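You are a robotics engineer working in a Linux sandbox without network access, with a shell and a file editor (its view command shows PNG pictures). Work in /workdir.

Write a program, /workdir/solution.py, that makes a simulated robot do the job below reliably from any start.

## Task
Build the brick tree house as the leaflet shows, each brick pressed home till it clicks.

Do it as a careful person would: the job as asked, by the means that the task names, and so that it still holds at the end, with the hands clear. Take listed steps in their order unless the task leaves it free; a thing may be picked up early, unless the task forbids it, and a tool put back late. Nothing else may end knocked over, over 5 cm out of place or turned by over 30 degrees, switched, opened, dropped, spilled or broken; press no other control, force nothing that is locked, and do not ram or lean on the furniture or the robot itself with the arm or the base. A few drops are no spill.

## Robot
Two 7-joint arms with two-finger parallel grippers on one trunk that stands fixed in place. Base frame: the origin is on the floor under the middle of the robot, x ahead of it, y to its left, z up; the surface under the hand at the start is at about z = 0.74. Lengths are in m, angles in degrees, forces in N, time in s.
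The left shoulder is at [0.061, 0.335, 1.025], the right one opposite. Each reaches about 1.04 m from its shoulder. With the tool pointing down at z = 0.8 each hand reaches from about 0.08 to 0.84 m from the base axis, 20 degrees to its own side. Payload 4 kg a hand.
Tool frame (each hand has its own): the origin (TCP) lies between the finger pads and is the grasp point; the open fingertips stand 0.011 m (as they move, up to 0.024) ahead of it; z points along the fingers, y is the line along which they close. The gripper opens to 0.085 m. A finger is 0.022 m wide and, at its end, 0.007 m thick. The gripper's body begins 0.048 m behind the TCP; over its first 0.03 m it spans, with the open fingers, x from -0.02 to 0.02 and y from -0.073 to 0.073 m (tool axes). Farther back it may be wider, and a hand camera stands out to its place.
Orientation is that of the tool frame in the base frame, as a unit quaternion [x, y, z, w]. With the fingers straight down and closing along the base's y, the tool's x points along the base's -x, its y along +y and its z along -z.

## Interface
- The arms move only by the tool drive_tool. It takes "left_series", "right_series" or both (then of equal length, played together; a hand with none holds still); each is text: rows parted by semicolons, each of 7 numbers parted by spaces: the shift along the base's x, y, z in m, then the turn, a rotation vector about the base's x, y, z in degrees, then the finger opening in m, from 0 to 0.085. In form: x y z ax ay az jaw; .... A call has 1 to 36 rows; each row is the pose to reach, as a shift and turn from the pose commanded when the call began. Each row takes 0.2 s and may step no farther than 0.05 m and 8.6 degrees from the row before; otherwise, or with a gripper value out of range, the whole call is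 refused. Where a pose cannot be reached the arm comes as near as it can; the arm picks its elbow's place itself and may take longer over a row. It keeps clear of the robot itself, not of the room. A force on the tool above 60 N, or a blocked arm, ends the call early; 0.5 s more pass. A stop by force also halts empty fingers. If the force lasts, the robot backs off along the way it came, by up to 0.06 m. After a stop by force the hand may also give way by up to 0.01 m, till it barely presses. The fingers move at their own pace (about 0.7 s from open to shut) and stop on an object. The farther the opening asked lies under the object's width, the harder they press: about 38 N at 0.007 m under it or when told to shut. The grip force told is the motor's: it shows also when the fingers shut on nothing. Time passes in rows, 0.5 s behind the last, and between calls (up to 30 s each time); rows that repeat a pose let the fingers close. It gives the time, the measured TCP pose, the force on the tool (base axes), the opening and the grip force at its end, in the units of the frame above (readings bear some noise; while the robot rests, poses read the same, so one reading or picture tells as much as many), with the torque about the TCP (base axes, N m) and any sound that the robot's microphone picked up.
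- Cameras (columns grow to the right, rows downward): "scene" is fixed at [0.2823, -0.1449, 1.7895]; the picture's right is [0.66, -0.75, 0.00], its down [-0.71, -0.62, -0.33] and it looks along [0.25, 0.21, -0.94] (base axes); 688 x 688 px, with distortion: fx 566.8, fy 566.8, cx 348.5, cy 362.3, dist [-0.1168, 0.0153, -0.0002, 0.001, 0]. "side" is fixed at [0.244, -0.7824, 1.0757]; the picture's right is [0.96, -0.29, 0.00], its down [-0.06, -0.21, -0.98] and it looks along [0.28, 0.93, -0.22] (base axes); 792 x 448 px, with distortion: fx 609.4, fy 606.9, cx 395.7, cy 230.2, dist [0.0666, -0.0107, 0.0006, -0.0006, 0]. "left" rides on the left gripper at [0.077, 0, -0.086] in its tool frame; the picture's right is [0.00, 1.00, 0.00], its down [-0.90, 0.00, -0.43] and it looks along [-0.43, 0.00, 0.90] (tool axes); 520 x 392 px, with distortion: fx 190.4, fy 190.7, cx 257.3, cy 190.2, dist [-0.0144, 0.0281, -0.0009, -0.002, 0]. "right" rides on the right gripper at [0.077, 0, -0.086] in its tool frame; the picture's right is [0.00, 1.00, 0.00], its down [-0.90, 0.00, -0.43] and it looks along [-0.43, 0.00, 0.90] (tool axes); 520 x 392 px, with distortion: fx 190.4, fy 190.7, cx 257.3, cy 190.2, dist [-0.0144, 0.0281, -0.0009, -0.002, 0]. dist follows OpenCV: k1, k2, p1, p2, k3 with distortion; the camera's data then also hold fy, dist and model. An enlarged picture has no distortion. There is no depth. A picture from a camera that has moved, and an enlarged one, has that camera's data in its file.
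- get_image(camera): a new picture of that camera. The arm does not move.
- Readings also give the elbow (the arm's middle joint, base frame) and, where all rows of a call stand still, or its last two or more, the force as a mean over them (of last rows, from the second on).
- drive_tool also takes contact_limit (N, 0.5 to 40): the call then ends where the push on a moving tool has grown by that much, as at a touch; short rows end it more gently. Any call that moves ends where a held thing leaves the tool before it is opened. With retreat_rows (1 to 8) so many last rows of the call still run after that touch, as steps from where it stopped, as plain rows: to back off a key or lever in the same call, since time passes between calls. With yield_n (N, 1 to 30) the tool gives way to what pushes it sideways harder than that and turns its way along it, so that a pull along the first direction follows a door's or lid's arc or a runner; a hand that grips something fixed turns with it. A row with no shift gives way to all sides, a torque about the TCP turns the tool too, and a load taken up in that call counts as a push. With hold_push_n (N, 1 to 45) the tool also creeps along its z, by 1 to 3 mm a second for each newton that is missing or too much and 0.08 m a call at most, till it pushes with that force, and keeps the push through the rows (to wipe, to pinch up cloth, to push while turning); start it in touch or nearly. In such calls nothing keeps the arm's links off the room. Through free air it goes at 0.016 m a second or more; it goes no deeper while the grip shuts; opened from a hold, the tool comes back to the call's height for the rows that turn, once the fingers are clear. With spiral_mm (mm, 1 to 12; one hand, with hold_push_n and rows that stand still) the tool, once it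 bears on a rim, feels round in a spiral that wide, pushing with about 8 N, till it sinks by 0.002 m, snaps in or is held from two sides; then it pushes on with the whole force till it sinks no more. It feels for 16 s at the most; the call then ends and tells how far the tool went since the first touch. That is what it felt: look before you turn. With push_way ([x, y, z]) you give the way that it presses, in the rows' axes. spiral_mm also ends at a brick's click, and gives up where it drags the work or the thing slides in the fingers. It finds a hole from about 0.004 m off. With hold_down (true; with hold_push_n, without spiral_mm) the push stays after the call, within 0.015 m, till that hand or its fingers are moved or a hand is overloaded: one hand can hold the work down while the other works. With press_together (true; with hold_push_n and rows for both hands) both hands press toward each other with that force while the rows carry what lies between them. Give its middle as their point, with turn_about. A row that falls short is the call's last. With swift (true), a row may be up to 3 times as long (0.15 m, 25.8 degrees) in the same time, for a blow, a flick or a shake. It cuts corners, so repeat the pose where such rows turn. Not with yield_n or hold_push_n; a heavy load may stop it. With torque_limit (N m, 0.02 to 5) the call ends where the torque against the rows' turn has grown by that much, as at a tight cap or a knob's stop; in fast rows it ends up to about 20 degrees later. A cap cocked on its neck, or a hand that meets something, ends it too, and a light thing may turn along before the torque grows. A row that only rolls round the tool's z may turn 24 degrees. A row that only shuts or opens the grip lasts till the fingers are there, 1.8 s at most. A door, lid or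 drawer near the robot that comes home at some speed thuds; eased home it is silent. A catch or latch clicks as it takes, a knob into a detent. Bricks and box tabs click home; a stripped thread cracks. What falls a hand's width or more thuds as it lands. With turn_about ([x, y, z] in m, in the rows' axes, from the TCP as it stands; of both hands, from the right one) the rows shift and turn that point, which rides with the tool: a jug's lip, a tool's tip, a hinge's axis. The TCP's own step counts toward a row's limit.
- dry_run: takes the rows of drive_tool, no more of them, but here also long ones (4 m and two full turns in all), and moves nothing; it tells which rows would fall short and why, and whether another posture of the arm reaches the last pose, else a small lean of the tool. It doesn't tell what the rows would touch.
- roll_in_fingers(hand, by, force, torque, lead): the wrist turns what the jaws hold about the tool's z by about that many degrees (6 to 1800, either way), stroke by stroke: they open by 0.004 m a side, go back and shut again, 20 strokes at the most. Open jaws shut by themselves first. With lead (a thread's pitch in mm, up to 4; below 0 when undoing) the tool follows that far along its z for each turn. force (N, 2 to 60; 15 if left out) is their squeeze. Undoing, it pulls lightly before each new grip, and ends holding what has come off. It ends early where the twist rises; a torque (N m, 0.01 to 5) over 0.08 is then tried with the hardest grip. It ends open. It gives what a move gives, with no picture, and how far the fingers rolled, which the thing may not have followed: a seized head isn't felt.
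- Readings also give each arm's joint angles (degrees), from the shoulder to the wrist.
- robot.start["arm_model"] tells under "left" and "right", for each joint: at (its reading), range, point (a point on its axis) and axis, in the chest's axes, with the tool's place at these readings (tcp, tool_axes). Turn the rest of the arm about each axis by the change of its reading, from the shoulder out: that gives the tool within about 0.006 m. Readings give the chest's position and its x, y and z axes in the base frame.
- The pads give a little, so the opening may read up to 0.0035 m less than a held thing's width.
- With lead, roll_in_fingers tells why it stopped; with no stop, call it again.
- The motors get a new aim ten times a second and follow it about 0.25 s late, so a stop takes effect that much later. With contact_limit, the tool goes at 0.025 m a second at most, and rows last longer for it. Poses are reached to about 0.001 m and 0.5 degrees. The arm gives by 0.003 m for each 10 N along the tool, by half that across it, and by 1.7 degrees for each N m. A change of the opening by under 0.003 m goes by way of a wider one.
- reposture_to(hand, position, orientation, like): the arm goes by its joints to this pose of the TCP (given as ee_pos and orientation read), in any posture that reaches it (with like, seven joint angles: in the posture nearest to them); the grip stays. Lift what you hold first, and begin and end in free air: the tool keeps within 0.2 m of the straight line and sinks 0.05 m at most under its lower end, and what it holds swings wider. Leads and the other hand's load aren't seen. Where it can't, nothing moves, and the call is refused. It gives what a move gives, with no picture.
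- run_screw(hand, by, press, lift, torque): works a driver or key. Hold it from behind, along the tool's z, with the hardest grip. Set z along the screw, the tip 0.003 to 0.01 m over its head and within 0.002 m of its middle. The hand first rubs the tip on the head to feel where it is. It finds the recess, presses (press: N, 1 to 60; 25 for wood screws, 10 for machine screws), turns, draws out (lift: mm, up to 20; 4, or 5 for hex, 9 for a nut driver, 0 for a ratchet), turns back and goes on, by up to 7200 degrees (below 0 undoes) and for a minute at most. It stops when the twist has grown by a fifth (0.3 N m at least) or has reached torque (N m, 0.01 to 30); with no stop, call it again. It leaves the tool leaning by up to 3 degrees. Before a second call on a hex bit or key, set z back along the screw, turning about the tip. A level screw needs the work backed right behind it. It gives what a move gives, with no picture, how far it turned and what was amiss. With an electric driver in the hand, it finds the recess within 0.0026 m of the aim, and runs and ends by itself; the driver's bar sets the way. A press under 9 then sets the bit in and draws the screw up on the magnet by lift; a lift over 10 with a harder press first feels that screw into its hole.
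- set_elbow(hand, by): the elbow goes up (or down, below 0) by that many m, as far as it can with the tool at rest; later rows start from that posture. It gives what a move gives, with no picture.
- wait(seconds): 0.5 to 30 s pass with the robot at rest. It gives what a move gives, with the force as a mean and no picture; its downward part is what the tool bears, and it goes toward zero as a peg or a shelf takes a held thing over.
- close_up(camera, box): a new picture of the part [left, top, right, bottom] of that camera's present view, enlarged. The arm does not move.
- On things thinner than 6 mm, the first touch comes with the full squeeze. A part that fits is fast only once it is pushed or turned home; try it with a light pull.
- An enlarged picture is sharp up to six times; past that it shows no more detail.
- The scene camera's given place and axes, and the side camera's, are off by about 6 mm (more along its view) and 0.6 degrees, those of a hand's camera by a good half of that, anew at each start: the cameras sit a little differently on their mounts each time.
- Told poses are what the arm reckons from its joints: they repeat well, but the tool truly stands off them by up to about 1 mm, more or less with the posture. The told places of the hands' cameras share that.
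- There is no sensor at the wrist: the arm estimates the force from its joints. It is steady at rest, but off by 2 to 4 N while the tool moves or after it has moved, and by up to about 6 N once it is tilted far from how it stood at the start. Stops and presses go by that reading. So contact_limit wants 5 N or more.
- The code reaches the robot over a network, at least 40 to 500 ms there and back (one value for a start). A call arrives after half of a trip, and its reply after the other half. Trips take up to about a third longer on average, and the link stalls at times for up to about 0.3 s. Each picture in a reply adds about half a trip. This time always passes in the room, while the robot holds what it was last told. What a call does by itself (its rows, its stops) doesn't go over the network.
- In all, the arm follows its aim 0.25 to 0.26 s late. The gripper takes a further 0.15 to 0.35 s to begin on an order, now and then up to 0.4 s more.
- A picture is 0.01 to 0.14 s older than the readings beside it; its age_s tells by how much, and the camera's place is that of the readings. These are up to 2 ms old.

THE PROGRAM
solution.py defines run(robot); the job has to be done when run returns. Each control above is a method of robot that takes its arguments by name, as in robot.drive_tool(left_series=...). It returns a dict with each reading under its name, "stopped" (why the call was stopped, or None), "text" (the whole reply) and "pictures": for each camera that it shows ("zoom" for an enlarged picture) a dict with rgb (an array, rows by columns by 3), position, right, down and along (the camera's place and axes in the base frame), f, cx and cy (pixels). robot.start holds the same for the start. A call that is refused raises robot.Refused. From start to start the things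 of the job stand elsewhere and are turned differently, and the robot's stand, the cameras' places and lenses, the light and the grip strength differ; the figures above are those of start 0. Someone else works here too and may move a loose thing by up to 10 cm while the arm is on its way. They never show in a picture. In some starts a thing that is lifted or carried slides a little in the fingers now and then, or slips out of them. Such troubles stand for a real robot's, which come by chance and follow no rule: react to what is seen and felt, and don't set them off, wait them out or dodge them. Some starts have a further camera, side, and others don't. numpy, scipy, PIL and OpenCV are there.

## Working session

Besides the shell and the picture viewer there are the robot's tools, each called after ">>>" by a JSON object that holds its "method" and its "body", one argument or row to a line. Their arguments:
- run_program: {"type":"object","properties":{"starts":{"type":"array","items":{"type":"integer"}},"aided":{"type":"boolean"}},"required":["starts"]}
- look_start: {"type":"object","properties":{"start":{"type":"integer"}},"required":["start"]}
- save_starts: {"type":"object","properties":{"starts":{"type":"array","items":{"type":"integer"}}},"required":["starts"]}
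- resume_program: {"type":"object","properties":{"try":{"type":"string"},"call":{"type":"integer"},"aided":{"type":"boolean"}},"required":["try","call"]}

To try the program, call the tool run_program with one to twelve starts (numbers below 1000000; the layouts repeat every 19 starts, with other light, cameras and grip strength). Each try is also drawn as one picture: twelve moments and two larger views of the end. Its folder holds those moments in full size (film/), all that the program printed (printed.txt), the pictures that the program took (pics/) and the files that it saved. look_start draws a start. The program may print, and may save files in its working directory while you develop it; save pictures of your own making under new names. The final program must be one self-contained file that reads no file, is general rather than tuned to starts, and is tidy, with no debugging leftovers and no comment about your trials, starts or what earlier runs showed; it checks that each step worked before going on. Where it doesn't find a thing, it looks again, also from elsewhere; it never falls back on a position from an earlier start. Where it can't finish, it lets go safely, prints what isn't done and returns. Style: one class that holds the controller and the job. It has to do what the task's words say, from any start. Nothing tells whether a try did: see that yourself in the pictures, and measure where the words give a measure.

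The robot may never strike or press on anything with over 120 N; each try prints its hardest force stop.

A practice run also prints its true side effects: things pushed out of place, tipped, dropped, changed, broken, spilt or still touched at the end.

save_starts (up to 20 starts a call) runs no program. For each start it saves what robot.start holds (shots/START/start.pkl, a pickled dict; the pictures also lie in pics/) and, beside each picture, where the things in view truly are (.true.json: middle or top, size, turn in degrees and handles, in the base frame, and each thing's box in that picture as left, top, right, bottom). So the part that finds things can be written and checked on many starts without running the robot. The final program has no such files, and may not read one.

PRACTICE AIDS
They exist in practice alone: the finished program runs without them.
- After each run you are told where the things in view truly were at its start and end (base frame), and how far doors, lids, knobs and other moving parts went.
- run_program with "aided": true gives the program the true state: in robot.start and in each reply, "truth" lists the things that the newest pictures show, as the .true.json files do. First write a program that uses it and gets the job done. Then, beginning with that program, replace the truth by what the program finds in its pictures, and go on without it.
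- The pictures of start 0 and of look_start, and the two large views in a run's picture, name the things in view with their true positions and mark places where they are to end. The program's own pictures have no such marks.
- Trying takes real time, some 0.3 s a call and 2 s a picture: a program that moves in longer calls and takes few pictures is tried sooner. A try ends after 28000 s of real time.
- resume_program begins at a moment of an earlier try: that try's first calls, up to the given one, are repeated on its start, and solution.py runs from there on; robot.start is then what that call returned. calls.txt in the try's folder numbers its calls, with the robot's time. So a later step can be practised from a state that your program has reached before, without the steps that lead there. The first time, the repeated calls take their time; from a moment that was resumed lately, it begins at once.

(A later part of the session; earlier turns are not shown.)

>>> {"method": "run_program", "body": {
  "starts": [329981,726295,8604,672765,211379,139904,657666,360467,567564,184029,256821,671653]
}}

```text
start 329981: the program ran to its end; ended at 981 s after 544 calls; force stops 0; side effects: none; picture: runs/040_start329981/film.png
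truly, at the start (base frame, m): green base plate middle [0.634, 0.162, 0.756], turned -175.0 degrees; brown two-by-two brick middle [0.473, 0.34, 0.759], turned -55.0 degrees; brown two-by-two brick middle [0.621, 0.582, 0.763], turned 106.0 degrees; brown two-by-two brick middle [0.753, -0.178, 0.763], turned -31.0 degrees; brown two-by-two brick middle [0.833, 0.189, 0.763], turned -82.0 degrees; orange two-by-eight building plate middle [0.545, -0.194, 0.756], turned 103.0 degrees; red two-by-four brick middle [0.673, -0.189, 0.763], turned -166.0 degrees; brown two-by-two brick middle [0.463, 0.191, 0.752], turned -7.0 degrees; yellow two-by-two brick middle [0.472, 0.25, 0.759], turned 117.0 degrees; red two-by-two brick middle [0.713, -0.022, 0.763], turned -159.0 degrees; brown two-by-two brick middle [0.543, 0.322, 0.763], turned 64.0 degrees; blue two-by-two sloped brick middle [0.698, 0.529, 0.763], turned -72.0 degrees; blue two-by-two sloped brick middle [0.723, -0.277, 0.763], turned -51.0 degrees; green two-by-six brick middle [0.49, 0.415, 0.763], turned 147.0 degrees; light green two-by-four brick middle [0.785, 0.068, 0.763], turned -158.0 degrees; green two-by-two brick middle [0.668, 0.253, 0.763], turned 121.0 degrees
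truly, at the end (base frame, m): green base plate middle [0.633, 0.166, 0.756], turned -177.0 degrees; brown two-by-two brick middle [0.681, 0.168, 0.814], turned -87.0 degrees; brown two-by-two brick middle [0.681, 0.169, 0.769], turned -177.0 degrees; brown two-by-two brick middle [0.681, 0.168, 0.833], turned 3.0 degrees; brown two-by-two brick middle [0.681, 0.169, 0.788], turned -87.0 degrees; orange two-by-eight building plate middle [0.633, 0.166, 0.801], turned 3.0 degrees; red two-by-four brick middle [0.601, 0.164, 0.814], turned -177.0 degrees; brown two-by-two brick middle [0.586, 0.163, 0.788], turned 93.0 degrees; yellow two-by-two brick middle [0.586, 0.163, 0.833], turned 3.0 degrees; red two-by-two brick middle [0.617, 0.165, 0.833], turned 3.0 degrees; brown two-by-two brick middle [0.586, 0.163, 0.769], turned 93.0 degrees; blue two-by-two sloped brick middle [0.586, 0.163, 0.852], turned -177.0 degrees; blue two-by-two sloped brick middle [0.617, 0.165, 0.852], turned 3.0 degrees; green two-by-six brick middle [0.682, 0.168, 0.852], turned -177.0 degrees; light green two-by-four brick middle [0.682, 0.168, 0.872], turned -177.0 degrees; green two-by-two brick middle [0.682, 0.168, 0.891], turned 93.0 degrees
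Trying again: the orange 2x8 is not between the fingers.
Trying again: the red 2x2 is not between the fingers.
The tree house is built, and every part has clicked home.
real 1638 cpu 143 sim 981 pics 93 calls 544

start 726295: the program ran to its end; ended at 908 s after 535 calls; force stops 0; side effects: none; picture: runs/040_start726295/film.png
truly, at the start (base frame, m): green base plate middle [0.54, 0.252, 0.756], turned 4.0 degrees; brown two-by-two brick middle [0.733, 0.566, 0.763], turned -52.0 degrees; brown two-by-two brick middle [0.748, 0.258, 0.763], turned -56.0 degrees; brown two-by-two brick middle [0.704, -0.243, 0.763], turned -16.0 degrees; brown two-by-two brick middle [0.829, 0.206, 0.763], turned 75.0 degrees; orange two-by-eight building plate middle [0.617, -0.264, 0.756], turned -97.0 degrees; red two-by-four brick middle [0.477, -0.036, 0.761], turned -50.0 degrees; brown two-by-two brick middle [0.461, 0.115, 0.752], turned 5.0 degrees; yellow two-by-two brick middle [0.713, 0.353, 0.763], turned -13.0 degrees; red two-by-two brick middle [0.765, -0.064, 0.763], turned 96.0 degrees; brown two-by-two brick middle [0.566, 0.54, 0.763], turned -101.0 degrees; blue two-by-two sloped brick middle [0.493, 0.369, 0.763], turned -120.0 degrees; blue two-by-two sloped brick middle [0.684, -0.16, 0.763], turned 161.0 degrees; green two-by-six brick middle [0.734, 0.088, 0.763], turned -34.0 degrees; light green two-by-four brick middle [0.542, 0.098, 0.763], turned 126.0 degrees; green two-by-two brick middle [0.617, 0.027, 0.763], turned -28.0 degrees
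truly, at the end (base frame, m): green base plate middle [0.583, 0.247, 0.756], turned 5.0 degrees; brown two-by-two brick middle [0.63, 0.251, 0.788], turned -85.0 degrees; brown two-by-two brick middle [0.535, 0.243, 0.788], turned 5.0 degrees; brown two-by-two brick middle [0.63, 0.252, 0.833], turned 95.0 degrees; brown two-by-two brick middle [0.63, 0.251, 0.814], turned 95.0 degrees; orange two-by-eight building plate middle [0.583, 0.247, 0.801], turned 5.0 degrees; red two-by-four brick middle [0.551, 0.244, 0.814], turned 5.0 degrees; brown two-by-two brick middle [0.63, 0.251, 0.769], turned 5.0 degrees; yellow two-by-two brick middle [0.535, 0.243, 0.833], turned 5.0 degrees; red two-by-two brick middle [0.567, 0.246, 0.833], turned -175.0 degrees; brown two-by-two brick middle [0.535, 0.243, 0.769], turned 95.0 degrees; blue two-by-two sloped brick middle [0.535, 0.243, 0.852], turned -175.0 degrees; blue two-by-two sloped brick middle [0.567, 0.246, 0.852], turned 5.0 degrees; green two-by-six brick middle [0.631, 0.252, 0.852], turned 5.0 degrees; light green two-by-four brick middle [0.63, 0.252, 0.872], turned -175.0 degrees; green two-by-two brick middle [0.63, 0.252, 0.891], turned 5.0 degrees
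Trying again: the orange 2x8 is not between the fingers.
The tree house is built, and every part has clicked home.
real 1527 cpu 129 sim 908 pics 92 calls 535

start 8604: the program ran to its end; ended at 799 s after 489 calls; force stops 0; side effects: none; picture: runs/040_start8604/film.png
truly, at the start (base frame, m): green base plate middle [0.619, 0.203, 0.756], turned 90.0 degrees; brown two-by-two brick middle [0.741, 0.41, 0.763], turned -78.0 degrees; brown two-by-two brick middle [0.491, 0.421, 0.763], turned 138.0 degrees; brown two-by-two brick middle [0.565, 0.007, 0.763], turned -121.0 degrees; brown two-by-two brick middle [0.699, 0.253, 0.763], turned -87.0 degrees; orange two-by-eight building plate middle [0.807, -0.014, 0.756], turned -53.0 degrees; red two-by-four brick middle [0.787, -0.157, 0.763], turned -179.0 degrees; brown two-by-two brick middle [0.817, 0.555, 0.763], turned -125.0 degrees; yellow two-by-two brick middle [0.713, 0.187, 0.763], turned 123.0 degrees; red two-by-two brick middle [0.572, -0.159, 0.763], turned 17.0 degrees; brown two-by-two brick middle [0.52, 0.61, 0.763], turned -159.0 degrees; blue two-by-two sloped brick middle [0.615, 0.357, 0.763], turned 178.0 degrees; blue two-by-two sloped brick middle [0.49, -0.044, 0.763], turned -6.0 degrees; green two-by-six brick middle [0.496, 0.273, 0.763], turned -146.0 degrees; light green two-by-four brick middle [0.714, 0.114, 0.763], turned 60.0 degrees; green two-by-two brick middle [0.471, 0.162, 0.757], turned 177.0 degrees
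truly, at the end (base frame, m): green base plate middle [0.619, 0.202, 0.756], turned 90.0 degrees; brown two-by-two brick middle [0.619, 0.154, 0.769], turned -180.0 degrees; brown two-by-two brick middle [0.618, 0.25, 0.769], turned 90.0 degrees; brown two-by-two brick middle [0.619, 0.154, 0.788], turned -180.0 degrees; brown two-by-two brick middle [0.618, 0.25, 0.814], turned -180.0 degrees; orange two-by-eight building plate middle [0.619, 0.202, 0.801], turned -90.0 degrees; red two-by-four brick middle [0.619, 0.17, 0.814], turned -90.0 degrees; brown two-by-two brick middle [0.618, 0.25, 0.833], turned 0.0 degrees; yellow two-by-two brick middle [0.619, 0.154, 0.833], turned 90.0 degrees; red two-by-two brick middle [0.619, 0.186, 0.833], turned 0.0 degrees; brown two-by-two brick middle [0.618, 0.25, 0.788], turned 90.0 degrees; blue two-by-two sloped brick middle [0.619, 0.186, 0.852], turned 90.0 degrees; blue two-by-two sloped brick middle [0.619, 0.154, 0.852], turned -89.0 degrees; green two-by-six brick middle [0.618, 0.25, 0.852], turned 91.0 degrees; light green two-by-four brick middle [0.618, 0.25, 0.872], turned -89.0 degrees; green two-by-two brick middle [0.618, 0.25, 0.891], turned 91.0 degrees
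Trying again: the orange 2x8 is not between the fingers.
Trying again: the brown 2x2 is not between the fingers.
The tree house is built, and every part has clicked home.
real 1504 cpu 122 sim 799 pics 89 calls 489

start 672765: the program ran to its end; ended at 686 s after 457 calls; force stops 0; side effects: none; picture: runs/040_start672765/film.png
truly, at the start (base frame, m): green base plate middle [0.616, 0.091, 0.756], turned 91.0 degrees; brown two-by-two brick middle [0.478, 0.363, 0.763], turned -149.0 degrees; brown two-by-two brick middle [0.55, 0.509, 0.763], turned 167.0 degrees; brown two-by-two brick middle [0.522, -0.025, 0.763], turned -175.0 degrees; brown two-by-two brick middle [0.631, 0.431, 0.763], turned 67.0 degrees; orange two-by-eight building plate middle [0.788, -0.293, 0.756], turned -39.0 degrees; red two-by-four brick middle [0.61, -0.098, 0.763], turned 86.0 degrees; brown two-by-two brick middle [0.707, 0.183, 0.763], turned -35.0 degrees; yellow two-by-two brick middle [0.505, 0.207, 0.763], turned -141.0 degrees; red two-by-two brick middle [0.755, -0.103, 0.763], turned -65.0 degrees; brown two-by-two brick middle [0.464, 0.279, 0.758], turned -175.0 degrees; blue two-by-two sloped brick middle [0.791, 0.473, 0.763], turned 33.0 degrees; blue two-by-two sloped brick middle [0.469, -0.03, 0.757], turned 3.0 degrees; green two-by-six brick middle [0.57, 0.277, 0.763], turned -5.0 degrees; light green two-by-four brick middle [0.635, -0.228, 0.763], turned -63.0 degrees; green two-by-two brick middle [0.741, 0.081, 0.763], turned -62.0 degrees
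truly, at the end (base frame, m): green base plate middle [0.613, 0.086, 0.756], turned 89.0 degrees; brown two-by-two brick middle [0.613, 0.134, 0.769], turned 179.0 degrees; brown two-by-two brick middle [0.613, 0.134, 0.788], turned -1.0 degrees; brown two-by-two brick middle [0.612, 0.038, 0.788], turned 89.0 degrees; brown two-by-two brick middle [0.612, 0.038, 0.769], turned -1.0 degrees; orange two-by-eight building plate middle [0.613, 0.086, 0.801], turned 89.0 degrees; red two-by-four brick middle [0.613, 0.054, 0.814], turned 89.0 degrees; brown two-by-two brick middle [0.614, 0.134, 0.814], turned -91.0 degrees; yellow two-by-two brick middle [0.612, 0.038, 0.833], turned 179.0 degrees; red two-by-two brick middle [0.613, 0.07, 0.833], turned -1.0 degrees; brown two-by-two brick middle [0.614, 0.134, 0.833], turned 89.0 degrees; blue two-by-two sloped brick middle [0.613, 0.038, 0.852], turned -91.0 degrees; blue two-by-two sloped brick middle [0.613, 0.07, 0.852], turned 89.0 degrees; green two-by-six brick middle [0.614, 0.134, 0.852], turned -91.0 degrees; light green two-by-four brick middle [0.614, 0.134, 0.872], turned 89.0 degrees; green two-by-two brick middle [0.614, 0.134, 0.891], turned -91.0 degrees
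The tree house is built, and every part has clicked home.
real 1346 cpu 101 sim 686 pics 85 calls 457

start 211379: the program ran to its end; ended at 754 s after 506 calls; force stops 0; side effects: none; picture: runs/040_start211379/film.png
truly, at the start (base frame, m): green base plate middle [0.516, 0.204, 0.756], turned -34.0 degrees; brown two-by-two brick middle [0.521, 0.353, 0.763], turned -30.0 degrees; brown two-by-two brick middle [0.532, 0.598, 0.763], turned 23.0 degrees; brown two-by-two brick middle [0.764, 0.219, 0.763], turned -107.0 degrees; brown two-by-two brick middle [0.513, 0.534, 0.763], turned 150.0 degrees; orange two-by-eight building plate middle [0.601, -0.16, 0.756], turned -113.0 degrees; red two-by-four brick middle [0.672, 0.152, 0.763], turned 113.0 degrees; brown two-by-two brick middle [0.768, 0.516, 0.763], turned -67.0 degrees; yellow two-by-two brick middle [0.708, 0.34, 0.763], turned 111.0 degrees; red two-by-two brick middle [0.483, 0.041, 0.763], turned -163.0 degrees; brown two-by-two brick middle [0.769, 0.665, 0.763], turned 9.0 degrees; blue two-by-two sloped brick middle [0.532, 0.67, 0.763], turned 2.0 degrees; blue two-by-two sloped brick middle [0.662, 0.013, 0.763], turned 138.0 degrees; green two-by-six brick middle [0.616, 0.614, 0.763], turned -55.0 degrees; light green two-by-four brick middle [0.797, -0.09, 0.763], turned 89.0 degrees; green two-by-two brick middle [0.69, -0.185, 0.763], turned -74.0 degrees
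truly, at the end (base frame, m): green base plate middle [0.59, 0.207, 0.756], turned -33.0 degrees; brown two-by-two brick middle [0.63, 0.181, 0.769], turned -33.0 degrees; brown two-by-two brick middle [0.63, 0.181, 0.788], turned -33.0 degrees; brown two-by-two brick middle [0.55, 0.233, 0.788], turned -123.0 degrees; brown two-by-two brick middle [0.55, 0.233, 0.769], turned 56.0 degrees; orange two-by-eight building plate middle [0.59, 0.207, 0.801], turned -33.0 degrees; red two-by-four brick middle [0.617, 0.189, 0.814], turned 147.0 degrees; brown two-by-two brick middle [0.55, 0.234, 0.814], turned -123.0 degrees; yellow two-by-two brick middle [0.63, 0.181, 0.833], turned 56.0 degrees; red two-by-two brick middle [0.603, 0.198, 0.833], turned -124.0 degrees; brown two-by-two brick middle [0.55, 0.234, 0.833], turned -33.0 degrees; blue two-by-two sloped brick middle [0.63, 0.181, 0.852], turned -34.0 degrees; blue two-by-two sloped brick middle [0.604, 0.198, 0.852], turned 146.0 degrees; green two-by-six brick middle [0.55, 0.233, 0.852], turned -33.0 degrees; light green two-by-four brick middle [0.55, 0.234, 0.872], turned 147.0 degrees; green two-by-two brick middle [0.55, 0.234, 0.891], turned -33.0 degrees
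Trying again: the brown 2x2 is not between the fingers.
The tree house is built, and every part has clicked home.
real 2911 cpu 118 sim 754 pics 90 calls 506

start 139904: the program ran to its end; ended at 813 s after 565 calls; force stops 0; side effects: none; picture: runs/040_start139904/film.png
truly, at the start (base frame, m): green base plate middle [0.686, 0.196, 0.756], turned 97.0 degrees; brown two-by-two brick middle [0.63, 0.541, 0.763], turned 16.0 degrees; brown two-by-two brick middle [0.557, 0.578, 0.763], turned -101.0 degrees; brown two-by-two brick middle [0.651, -0.224, 0.763], turned 24.0 degrees; brown two-by-two brick middle [0.808, 0.179, 0.763], turned -146.0 degrees; orange two-by-eight building plate middle [0.764, 0.003, 0.756], turned -72.0 degrees; red two-by-four brick middle [0.685, -0.146, 0.763], turned 105.0 degrees; brown two-by-two brick middle [0.751, 0.472, 0.763], turned -166.0 degrees; yellow two-by-two brick middle [0.543, 0.207, 0.763], turned 72.0 degrees; red two-by-two brick middle [0.468, -0.027, 0.756], turned -115.0 degrees; brown two-by-two brick middle [0.581, 0.327, 0.763], turned 111.0 degrees; blue two-by-two sloped brick middle [0.477, 0.496, 0.759], turned -37.0 degrees; blue two-by-two sloped brick middle [0.829, 0.113, 0.763], turned 92.0 degrees; green two-by-six brick middle [0.523, 0.418, 0.763], turned 179.0 degrees; light green two-by-four brick middle [0.757, -0.257, 0.763], turned -122.0 degrees; green two-by-two brick middle [0.58, -0.035, 0.763], turned -93.0 degrees
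truly, at the end (base frame, m): green base plate middle [0.688, 0.197, 0.756], turned 97.0 degrees; brown two-by-two brick middle [0.694, 0.149, 0.769], turned -83.0 degrees; brown two-by-two brick middle [0.694, 0.149, 0.788], turned 97.0 degrees; brown two-by-two brick middle [0.682, 0.245, 0.833], turned 7.0 degrees; brown two-by-two brick middle [0.682, 0.245, 0.814], turned -173.0 degrees; orange two-by-eight building plate middle [0.688, 0.197, 0.801], turned 97.0 degrees; red two-by-four brick middle [0.692, 0.165, 0.814], turned 97.0 degrees; brown two-by-two brick middle [0.682, 0.245, 0.788], turned 97.0 degrees; yellow two-by-two brick middle [0.694, 0.149, 0.833], turned 7.0 degrees; red two-by-two brick middle [0.69, 0.181, 0.833], turned -173.0 degrees; brown two-by-two brick middle [0.682, 0.245, 0.769], turned 97.0 degrees; blue two-by-two sloped brick middle [0.69, 0.181, 0.852], turned 97.0 degrees; blue two-by-two sloped brick middle [0.694, 0.149, 0.852], turned -83.0 degrees; green two-by-six brick middle [0.682, 0.245, 0.852], turned 97.0 degrees; light green two-by-four brick middle [0.682, 0.245, 0.872], turned -83.0 degrees; green two-by-two brick middle [0.683, 0.245, 0.891], turned -173.0 degrees
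Trying again: the orange 2x8 is not between the fingers.
The tree house is built, and every part has clicked home.
real 1469 cpu 143 sim 813 pics 97 calls 565

start 657666: the program ran to its end; ended at 691 s after 451 calls; force stops 0; side effects: none; picture: runs/040_start657666/film.png
truly, at the start (base frame, m): green base plate middle [0.593, 0.019, 0.756], turned -95.0 degrees; brown two-by-two brick middle [0.615, 0.409, 0.763], turned -118.0 degrees; brown two-by-two brick middle [0.521, 0.395, 0.763], turned 26.0 degrees; brown two-by-two brick middle [0.683, -0.064, 0.763], turned -110.0 degrees; brown two-by-two brick middle [0.784, 0.284, 0.763], turned 0.0 degrees; orange two-by-eight building plate middle [0.746, 0.138, 0.756], turned 82.0 degrees; red two-by-four brick middle [0.758, -0.038, 0.763], turned -17.0 degrees; brown two-by-two brick middle [0.826, 0.34, 0.763], turned -21.0 degrees; yellow two-by-two brick middle [0.527, 0.175, 0.763], turned -106.0 degrees; red two-by-two brick middle [0.462, -0.192, 0.752], turned -148.0 degrees; brown two-by-two brick middle [0.462, 0.322, 0.752], turned 13.0 degrees; blue two-by-two sloped brick middle [0.597, 0.162, 0.763], turned -147.0 degrees; blue two-by-two sloped brick middle [0.467, 0.022, 0.757], turned -90.0 degrees; green two-by-six brick middle [0.741, 0.029, 0.763], turned -10.0 degrees; light green two-by-four brick middle [0.569, -0.19, 0.763], turned -140.0 degrees; green two-by-two brick middle [0.491, -0.055, 0.763], turned 63.0 degrees
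truly, at the end (base frame, m): green base plate middle [0.592, 0.014, 0.756], turned -95.0 degrees; brown two-by-two brick middle [0.588, -0.034, 0.788], turned 175.0 degrees; brown two-by-two brick middle [0.596, 0.062, 0.769], turned -95.0 degrees; brown two-by-two brick middle [0.588, -0.034, 0.769], turned -5.0 degrees; brown two-by-two brick middle [0.596, 0.061, 0.814], turned -95.0 degrees; orange two-by-eight building plate middle [0.592, 0.014, 0.801], turned 85.0 degrees; red two-by-four brick middle [0.589, -0.018, 0.814], turned 85.0 degrees; brown two-by-two brick middle [0.596, 0.061, 0.833], turned -95.0 degrees; yellow two-by-two brick middle [0.588, -0.034, 0.833], turned 175.0 degrees; red two-by-two brick middle [0.59, -0.002, 0.833], turned 175.0 degrees; brown two-by-two brick middle [0.596, 0.062, 0.788], turned -95.0 degrees; blue two-by-two sloped brick middle [0.588, -0.034, 0.852], turned -95.0 degrees; blue two-by-two sloped brick middle [0.59, -0.002, 0.852], turned 85.0 degrees; green two-by-six brick middle [0.596, 0.061, 0.852], turned -95.0 degrees; light green two-by-four brick middle [0.596, 0.061, 0.872], turned -95.0 degrees; green two-by-two brick middle [0.596, 0.061, 0.891], turned -5.0 degrees
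The tree house is built, and every part has clicked home.
real 1310 cpu 104 sim 691 pics 80 calls 451

start 360467: the program ran to its end; ended at 712 s after 519 calls; force stops 0; side effects: none; picture: runs/040_start360467/film.png
truly, at the start (base frame, m): green base plate middle [0.707, 0.234, 0.756], turned 6.0 degrees; brown two-by-two brick middle [0.499, 0.384, 0.763], turned -157.0 degrees; brown two-by-two brick middle [0.487, 0.183, 0.763], turned -40.0 degrees; brown two-by-two brick middle [0.524, -0.186, 0.763], turned 43.0 degrees; brown two-by-two brick middle [0.679, 0.338, 0.763], turned 154.0 degrees; orange two-by-eight building plate middle [0.624, -0.259, 0.756], turned -166.0 degrees; red two-by-four brick middle [0.476, 0.005, 0.763], turned 51.0 degrees; brown two-by-two brick middle [0.741, 0.562, 0.763], turned -177.0 degrees; yellow two-by-two brick middle [0.544, 0.443, 0.763], turned -95.0 degrees; red two-by-two brick middle [0.74, 0.13, 0.763], turned 15.0 degrees; brown two-by-two brick middle [0.669, 0.541, 0.763], turned 48.0 degrees; blue two-by-two sloped brick middle [0.641, 0.399, 0.763], turned 0.0 degrees; blue two-by-two sloped brick middle [0.458, 0.101, 0.757], turned 88.0 degrees; green two-by-six brick middle [0.533, 0.301, 0.763], turned 55.0 degrees; light green two-by-four brick middle [0.586, 0.089, 0.763], turned -92.0 degrees; green two-by-two brick middle [0.779, -0.13, 0.763], turned 130.0 degrees
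truly, at the end (base frame, m): green base plate middle [0.648, 0.235, 0.756], turned 6.0 degrees; brown two-by-two brick middle [0.695, 0.24, 0.788], turned -174.0 degrees; brown two-by-two brick middle [0.6, 0.23, 0.769], turned 6.0 degrees; brown two-by-two brick middle [0.695, 0.24, 0.814], turned 96.0 degrees; brown two-by-two brick middle [0.6, 0.23, 0.788], turned -174.0 degrees; orange two-by-eight building plate middle [0.648, 0.235, 0.801], turned -174.0 degrees; red two-by-four brick middle [0.616, 0.231, 0.814], turned -174.0 degrees; brown two-by-two brick middle [0.695, 0.24, 0.833], turned 96.0 degrees; yellow two-by-two brick middle [0.6, 0.23, 0.833], turned -84.0 degrees; red two-by-two brick middle [0.632, 0.233, 0.833], turned 6.0 degrees; brown two-by-two brick middle [0.695, 0.24, 0.769], turned 6.0 degrees; blue two-by-two sloped brick middle [0.6, 0.23, 0.852], turned -174.0 degrees; blue two-by-two sloped brick middle [0.632, 0.233, 0.852], turned 6.0 degrees; green two-by-six brick middle [0.695, 0.24, 0.852], turned 6.0 degrees; light green two-by-four brick middle [0.695, 0.239, 0.872], turned 6.0 degrees; green two-by-two brick middle [0.695, 0.239, 0.891], turned -174.0 degrees
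Trying again: the brown 2x2 doesn't stand in its place.
The tree house is built, and every part has clicked home.
real 1412 cpu 126 sim 712 pics 89 calls 519

start 567564: the program ran to its end; ended at 813 s after 498 calls; force stops 0; side effects: none; picture: runs/040_start567564/film.png
truly, at the start (base frame, m): green base plate middle [0.525, 0.094, 0.756], turned 133.0 degrees; brown two-by-two brick middle [0.808, -0.02, 0.763], turned 122.0 degrees; brown two-by-two brick middle [0.657, 0.471, 0.763], turned -161.0 degrees; brown two-by-two brick middle [0.754, -0.102, 0.763], turned 166.0 degrees; brown two-by-two brick middle [0.722, 0.207, 0.763], turned 58.0 degrees; orange two-by-eight building plate middle [0.55, -0.338, 0.756], turned 13.0 degrees; red two-by-four brick middle [0.815, -0.118, 0.763], turned 68.0 degrees; brown two-by-two brick middle [0.747, 0.104, 0.763], turned 174.0 degrees; yellow two-by-two brick middle [0.465, 0.369, 0.757], turned -166.0 degrees; red two-by-two brick middle [0.717, -0.042, 0.763], turned 146.0 degrees; brown two-by-two brick middle [0.521, 0.261, 0.763], turned 168.0 degrees; blue two-by-two sloped brick middle [0.645, 0.349, 0.763], turned -155.0 degrees; blue two-by-two sloped brick middle [0.709, -0.157, 0.763], turned -28.0 degrees; green two-by-six brick middle [0.783, 0.404, 0.763], turned -103.0 degrees; light green two-by-four brick middle [0.733, -0.357, 0.763], turned -65.0 degrees; green two-by-two brick middle [0.496, -0.124, 0.763], turned 40.0 degrees
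truly, at the end (base frame, m): green base plate middle [0.586, 0.09, 0.756], turned 134.0 degrees; brown two-by-two brick middle [0.553, 0.125, 0.833], turned 134.0 degrees; brown two-by-two brick middle [0.619, 0.056, 0.788], turned -136.0 degrees; brown two-by-two brick middle [0.553, 0.125, 0.814], turned -46.0 degrees; brown two-by-two brick middle [0.552, 0.125, 0.769], turned 44.0 degrees; orange two-by-eight building plate middle [0.586, 0.091, 0.801], turned -46.0 degrees; red two-by-four brick middle [0.608, 0.068, 0.814], turned 134.0 degrees; brown two-by-two brick middle [0.553, 0.125, 0.788], turned 134.0 degrees; yellow two-by-two brick middle [0.62, 0.056, 0.833], turned 44.0 degrees; red two-by-two brick middle [0.597, 0.079, 0.833], turned 44.0 degrees; brown two-by-two brick middle [0.619, 0.056, 0.769], turned 134.0 degrees; blue two-by-two sloped brick middle [0.62, 0.056, 0.852], turned -46.0 degrees; blue two-by-two sloped brick middle [0.597, 0.079, 0.852], turned 134.0 degrees; green two-by-six brick middle [0.553, 0.125, 0.852], turned 134.0 degrees; light green two-by-four brick middle [0.553, 0.125, 0.872], turned 134.0 degrees; green two-by-two brick middle [0.553, 0.125, 0.891], turned 44.0 degrees
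Trying again: the orange 2x8 is not between the fingers.
The tree house is built, and every part has clicked home.
real 1403 cpu 131 sim 813 pics 86 calls 498

start 184029: the program ran to its end; ended at 768 s after 456 calls; force stops 0; side effects: none; picture: runs/040_start184029/film.png
truly, at the start (base frame, m): green base plate middle [0.525, 0.088, 0.756], turned 5.0 degrees; brown two-by-two brick middle [0.787, 0.262, 0.763], turned 62.0 degrees; brown two-by-two brick middle [0.727, 0.429, 0.763], turned -7.0 degrees; brown two-by-two brick middle [0.772, -0.097, 0.763], turned 90.0 degrees; brown two-by-two brick middle [0.557, 0.525, 0.763], turned 94.0 degrees; orange two-by-eight building plate middle [0.755, 0.072, 0.756], turned 51.0 degrees; red two-by-four brick middle [0.489, -0.073, 0.763], turned 171.0 degrees; brown two-by-two brick middle [0.498, 0.302, 0.763], turned -82.0 degrees; yellow two-by-two brick middle [0.53, 0.201, 0.763], turned 123.0 degrees; red two-by-two brick middle [0.627, -0.072, 0.763], turned -13.0 degrees; brown two-by-two brick middle [0.73, 0.338, 0.763], turned 103.0 degrees; blue two-by-two sloped brick middle [0.785, 0.197, 0.763], turned -11.0 degrees; blue two-by-two sloped brick middle [0.697, -0.083, 0.763], turned 83.0 degrees; green two-by-six brick middle [0.678, 0.23, 0.763], turned -147.0 degrees; light green two-by-four brick middle [0.562, -0.176, 0.763], turned 127.0 degrees; green two-by-two brick middle [0.667, -0.018, 0.763], turned -39.0 degrees
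truly, at the end (base frame, m): green base plate middle [0.583, 0.086, 0.756], turned 4.0 degrees; brown two-by-two brick middle [0.631, 0.09, 0.788], turned 94.0 degrees; brown two-by-two brick middle [0.631, 0.089, 0.833], turned 4.0 degrees; brown two-by-two brick middle [0.631, 0.09, 0.814], turned 94.0 degrees; brown two-by-two brick middle [0.535, 0.083, 0.769], turned -86.0 degrees; orange two-by-eight building plate middle [0.583, 0.086, 0.801], turned -176.0 degrees; red two-by-four brick middle [0.551, 0.084, 0.814], turned -176.0 degrees; brown two-by-two brick middle [0.631, 0.09, 0.769], turned -86.0 degrees; yellow two-by-two brick middle [0.535, 0.083, 0.833], turned -176.0 degrees; red two-by-two brick middle [0.567, 0.085, 0.833], turned -86.0 degrees; brown two-by-two brick middle [0.535, 0.083, 0.788], turned 94.0 degrees; blue two-by-two sloped brick middle [0.567, 0.085, 0.852], turned 4.0 degrees; blue two-by-two sloped brick middle [0.535, 0.082, 0.852], turned -176.0 degrees; green two-by-six brick middle [0.631, 0.089, 0.852], turned -176.0 degrees; light green two-by-four brick middle [0.63, 0.089, 0.872], turned -176.0 degrees; green two-by-two brick middle [0.63, 0.089, 0.891], turned 4.0 degrees
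The tree house is built, and every part has clicked home.
real 1332 cpu 111 sim 768 pics 82 calls 456

start 256821: the program ran to its end; ended at 667 s after 469 calls; force stops 0; side effects: none; picture: runs/040_start256821/film.png
truly, at the start (base frame, m): green base plate middle [0.713, 0.066, 0.756], turned 14.0 degrees; brown two-by-two brick middle [0.689, 0.329, 0.763], turned -119.0 degrees; brown two-by-two brick middle [0.771, 0.47, 0.763], turned 153.0 degrees; brown two-by-two brick middle [0.663, -0.312, 0.763], turned -129.0 degrees; brown two-by-two brick middle [0.687, 0.435, 0.763], turned -48.0 degrees; orange two-by-eight building plate middle [0.805, -0.066, 0.756], turned 18.0 degrees; red two-by-four brick middle [0.651, -0.171, 0.763], turned -88.0 degrees; brown two-by-two brick middle [0.525, 0.195, 0.763], turned -95.0 degrees; yellow two-by-two brick middle [0.711, 0.172, 0.763], turned -169.0 degrees; red two-by-two brick middle [0.471, 0.048, 0.758], turned -140.0 degrees; brown two-by-two brick middle [0.531, 0.064, 0.763], turned 117.0 degrees; blue two-by-two sloped brick middle [0.773, 0.253, 0.763], turned -12.0 degrees; blue two-by-two sloped brick middle [0.464, -0.116, 0.757], turned -114.0 degrees; green two-by-six brick middle [0.513, 0.387, 0.763], turned 1.0 degrees; light green two-by-four brick middle [0.728, -0.2, 0.763], turned 29.0 degrees; green two-by-two brick middle [0.504, -0.185, 0.763], turned 27.0 degrees
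truly, at the end (base frame, m): green base plate middle [0.581, -0.046, 0.756], turned 14.0 degrees; brown two-by-two brick middle [0.534, -0.057, 0.769], turned -76.0 degrees; brown two-by-two brick middle [0.627, -0.035, 0.833], turned 104.0 degrees; brown two-by-two brick middle [0.627, -0.035, 0.814], turned -166.0 degrees; brown two-by-two brick middle [0.534, -0.057, 0.788], turned -76.0 degrees; orange two-by-eight building plate middle [0.581, -0.046, 0.801], turned 14.0 degrees; red two-by-four brick middle [0.55, -0.054, 0.814], turned -166.0 degrees; brown two-by-two brick middle [0.627, -0.035, 0.769], turned -76.0 degrees; yellow two-by-two brick middle [0.534, -0.057, 0.833], turned -166.0 degrees; red two-by-two brick middle [0.565, -0.05, 0.833], turned 104.0 degrees; brown two-by-two brick middle [0.627, -0.035, 0.788], turned 104.0 degrees; blue two-by-two sloped brick middle [0.534, -0.057, 0.852], turned -166.0 degrees; blue two-by-two sloped brick middle [0.565, -0.05, 0.852], turned 14.0 degrees; green two-by-six brick middle [0.627, -0.035, 0.852], turned 14.0 degrees; light green two-by-four brick middle [0.627, -0.035, 0.872], turned 14.0 degrees; green two-by-two brick middle [0.627, -0.035, 0.891], turned 14.0 degrees
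The tree house is built, and every part has clicked home.
real 1341 cpu 109 sim 667 pics 87 calls 469

start 671653: the program ran to its end; ended at 773 s after 494 calls; force stops 0; side effects: none; picture: runs/040_start671653/film.png
truly, at the start (base frame, m): green base plate middle [0.656, 0.232, 0.756], turned -76.0 degrees; brown two-by-two brick middle [0.461, 0.556, 0.756], turned -55.0 degrees; brown two-by-two brick middle [0.467, 0.471, 0.758], turned -118.0 degrees; brown two-by-two brick middle [0.661, -0.153, 0.763], turned 44.0 degrees; brown two-by-two brick middle [0.559, 0.397, 0.763], turned 133.0 degrees; orange two-by-eight building plate middle [0.743, 0.052, 0.756], turned -130.0 degrees; red two-by-four brick middle [0.792, 0.19, 0.763], turned -134.0 degrees; brown two-by-two brick middle [0.734, 0.401, 0.763], turned -48.0 degrees; yellow two-by-two brick middle [0.635, 0.52, 0.763], turned -61.0 degrees; red two-by-two brick middle [0.466, -0.057, 0.757], turned 92.0 degrees; brown two-by-two brick middle [0.812, 0.368, 0.763], turned -33.0 degrees; blue two-by-two sloped brick middle [0.768, 0.472, 0.763], turned 2.0 degrees; blue two-by-two sloped brick middle [0.637, -0.079, 0.763], turned 25.0 degrees; green two-by-six brick middle [0.49, 0.167, 0.763], turned -19.0 degrees; light green two-by-four brick middle [0.521, -0.05, 0.763], turned 90.0 degrees; green two-by-two brick middle [0.569, -0.167, 0.763], turned -135.0 degrees
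truly, at the end (base frame, m): green base plate middle [0.657, 0.227, 0.756], turned -77.0 degrees; brown two-by-two brick middle [0.646, 0.273, 0.833], turned 13.0 degrees; brown two-by-two brick middle [0.646, 0.274, 0.788], turned -167.0 degrees; brown two-by-two brick middle [0.646, 0.273, 0.814], turned 13.0 degrees; brown two-by-two brick middle [0.667, 0.18, 0.769], turned 103.0 degrees; orange two-by-eight building plate middle [0.657, 0.227, 0.801], turned -77.0 degrees; red two-by-four brick middle [0.664, 0.195, 0.814], turned 103.0 degrees; brown two-by-two brick middle [0.646, 0.274, 0.769], turned -167.0 degrees; yellow two-by-two brick middle [0.667, 0.18, 0.833], turned -167.0 degrees; red two-by-two brick middle [0.66, 0.211, 0.833], turned 13.0 degrees; brown two-by-two brick middle [0.667, 0.18, 0.788], turned -77.0 degrees; blue two-by-two sloped brick middle [0.667, 0.18, 0.852], turned -77.0 degrees; blue two-by-two sloped brick middle [0.66, 0.211, 0.852], turned 103.0 degrees; green two-by-six brick middle [0.646, 0.273, 0.852], turned -77.0 degrees; light green two-by-four brick middle [0.646, 0.273, 0.872], turned 103.0 degrees; green two-by-two brick middle [0.646, 0.273, 0.891], turned -167.0 degrees
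The tree house is built, and every part has clicked home.
real 1411 cpu 125 sim 773 pics 90 calls 494
```

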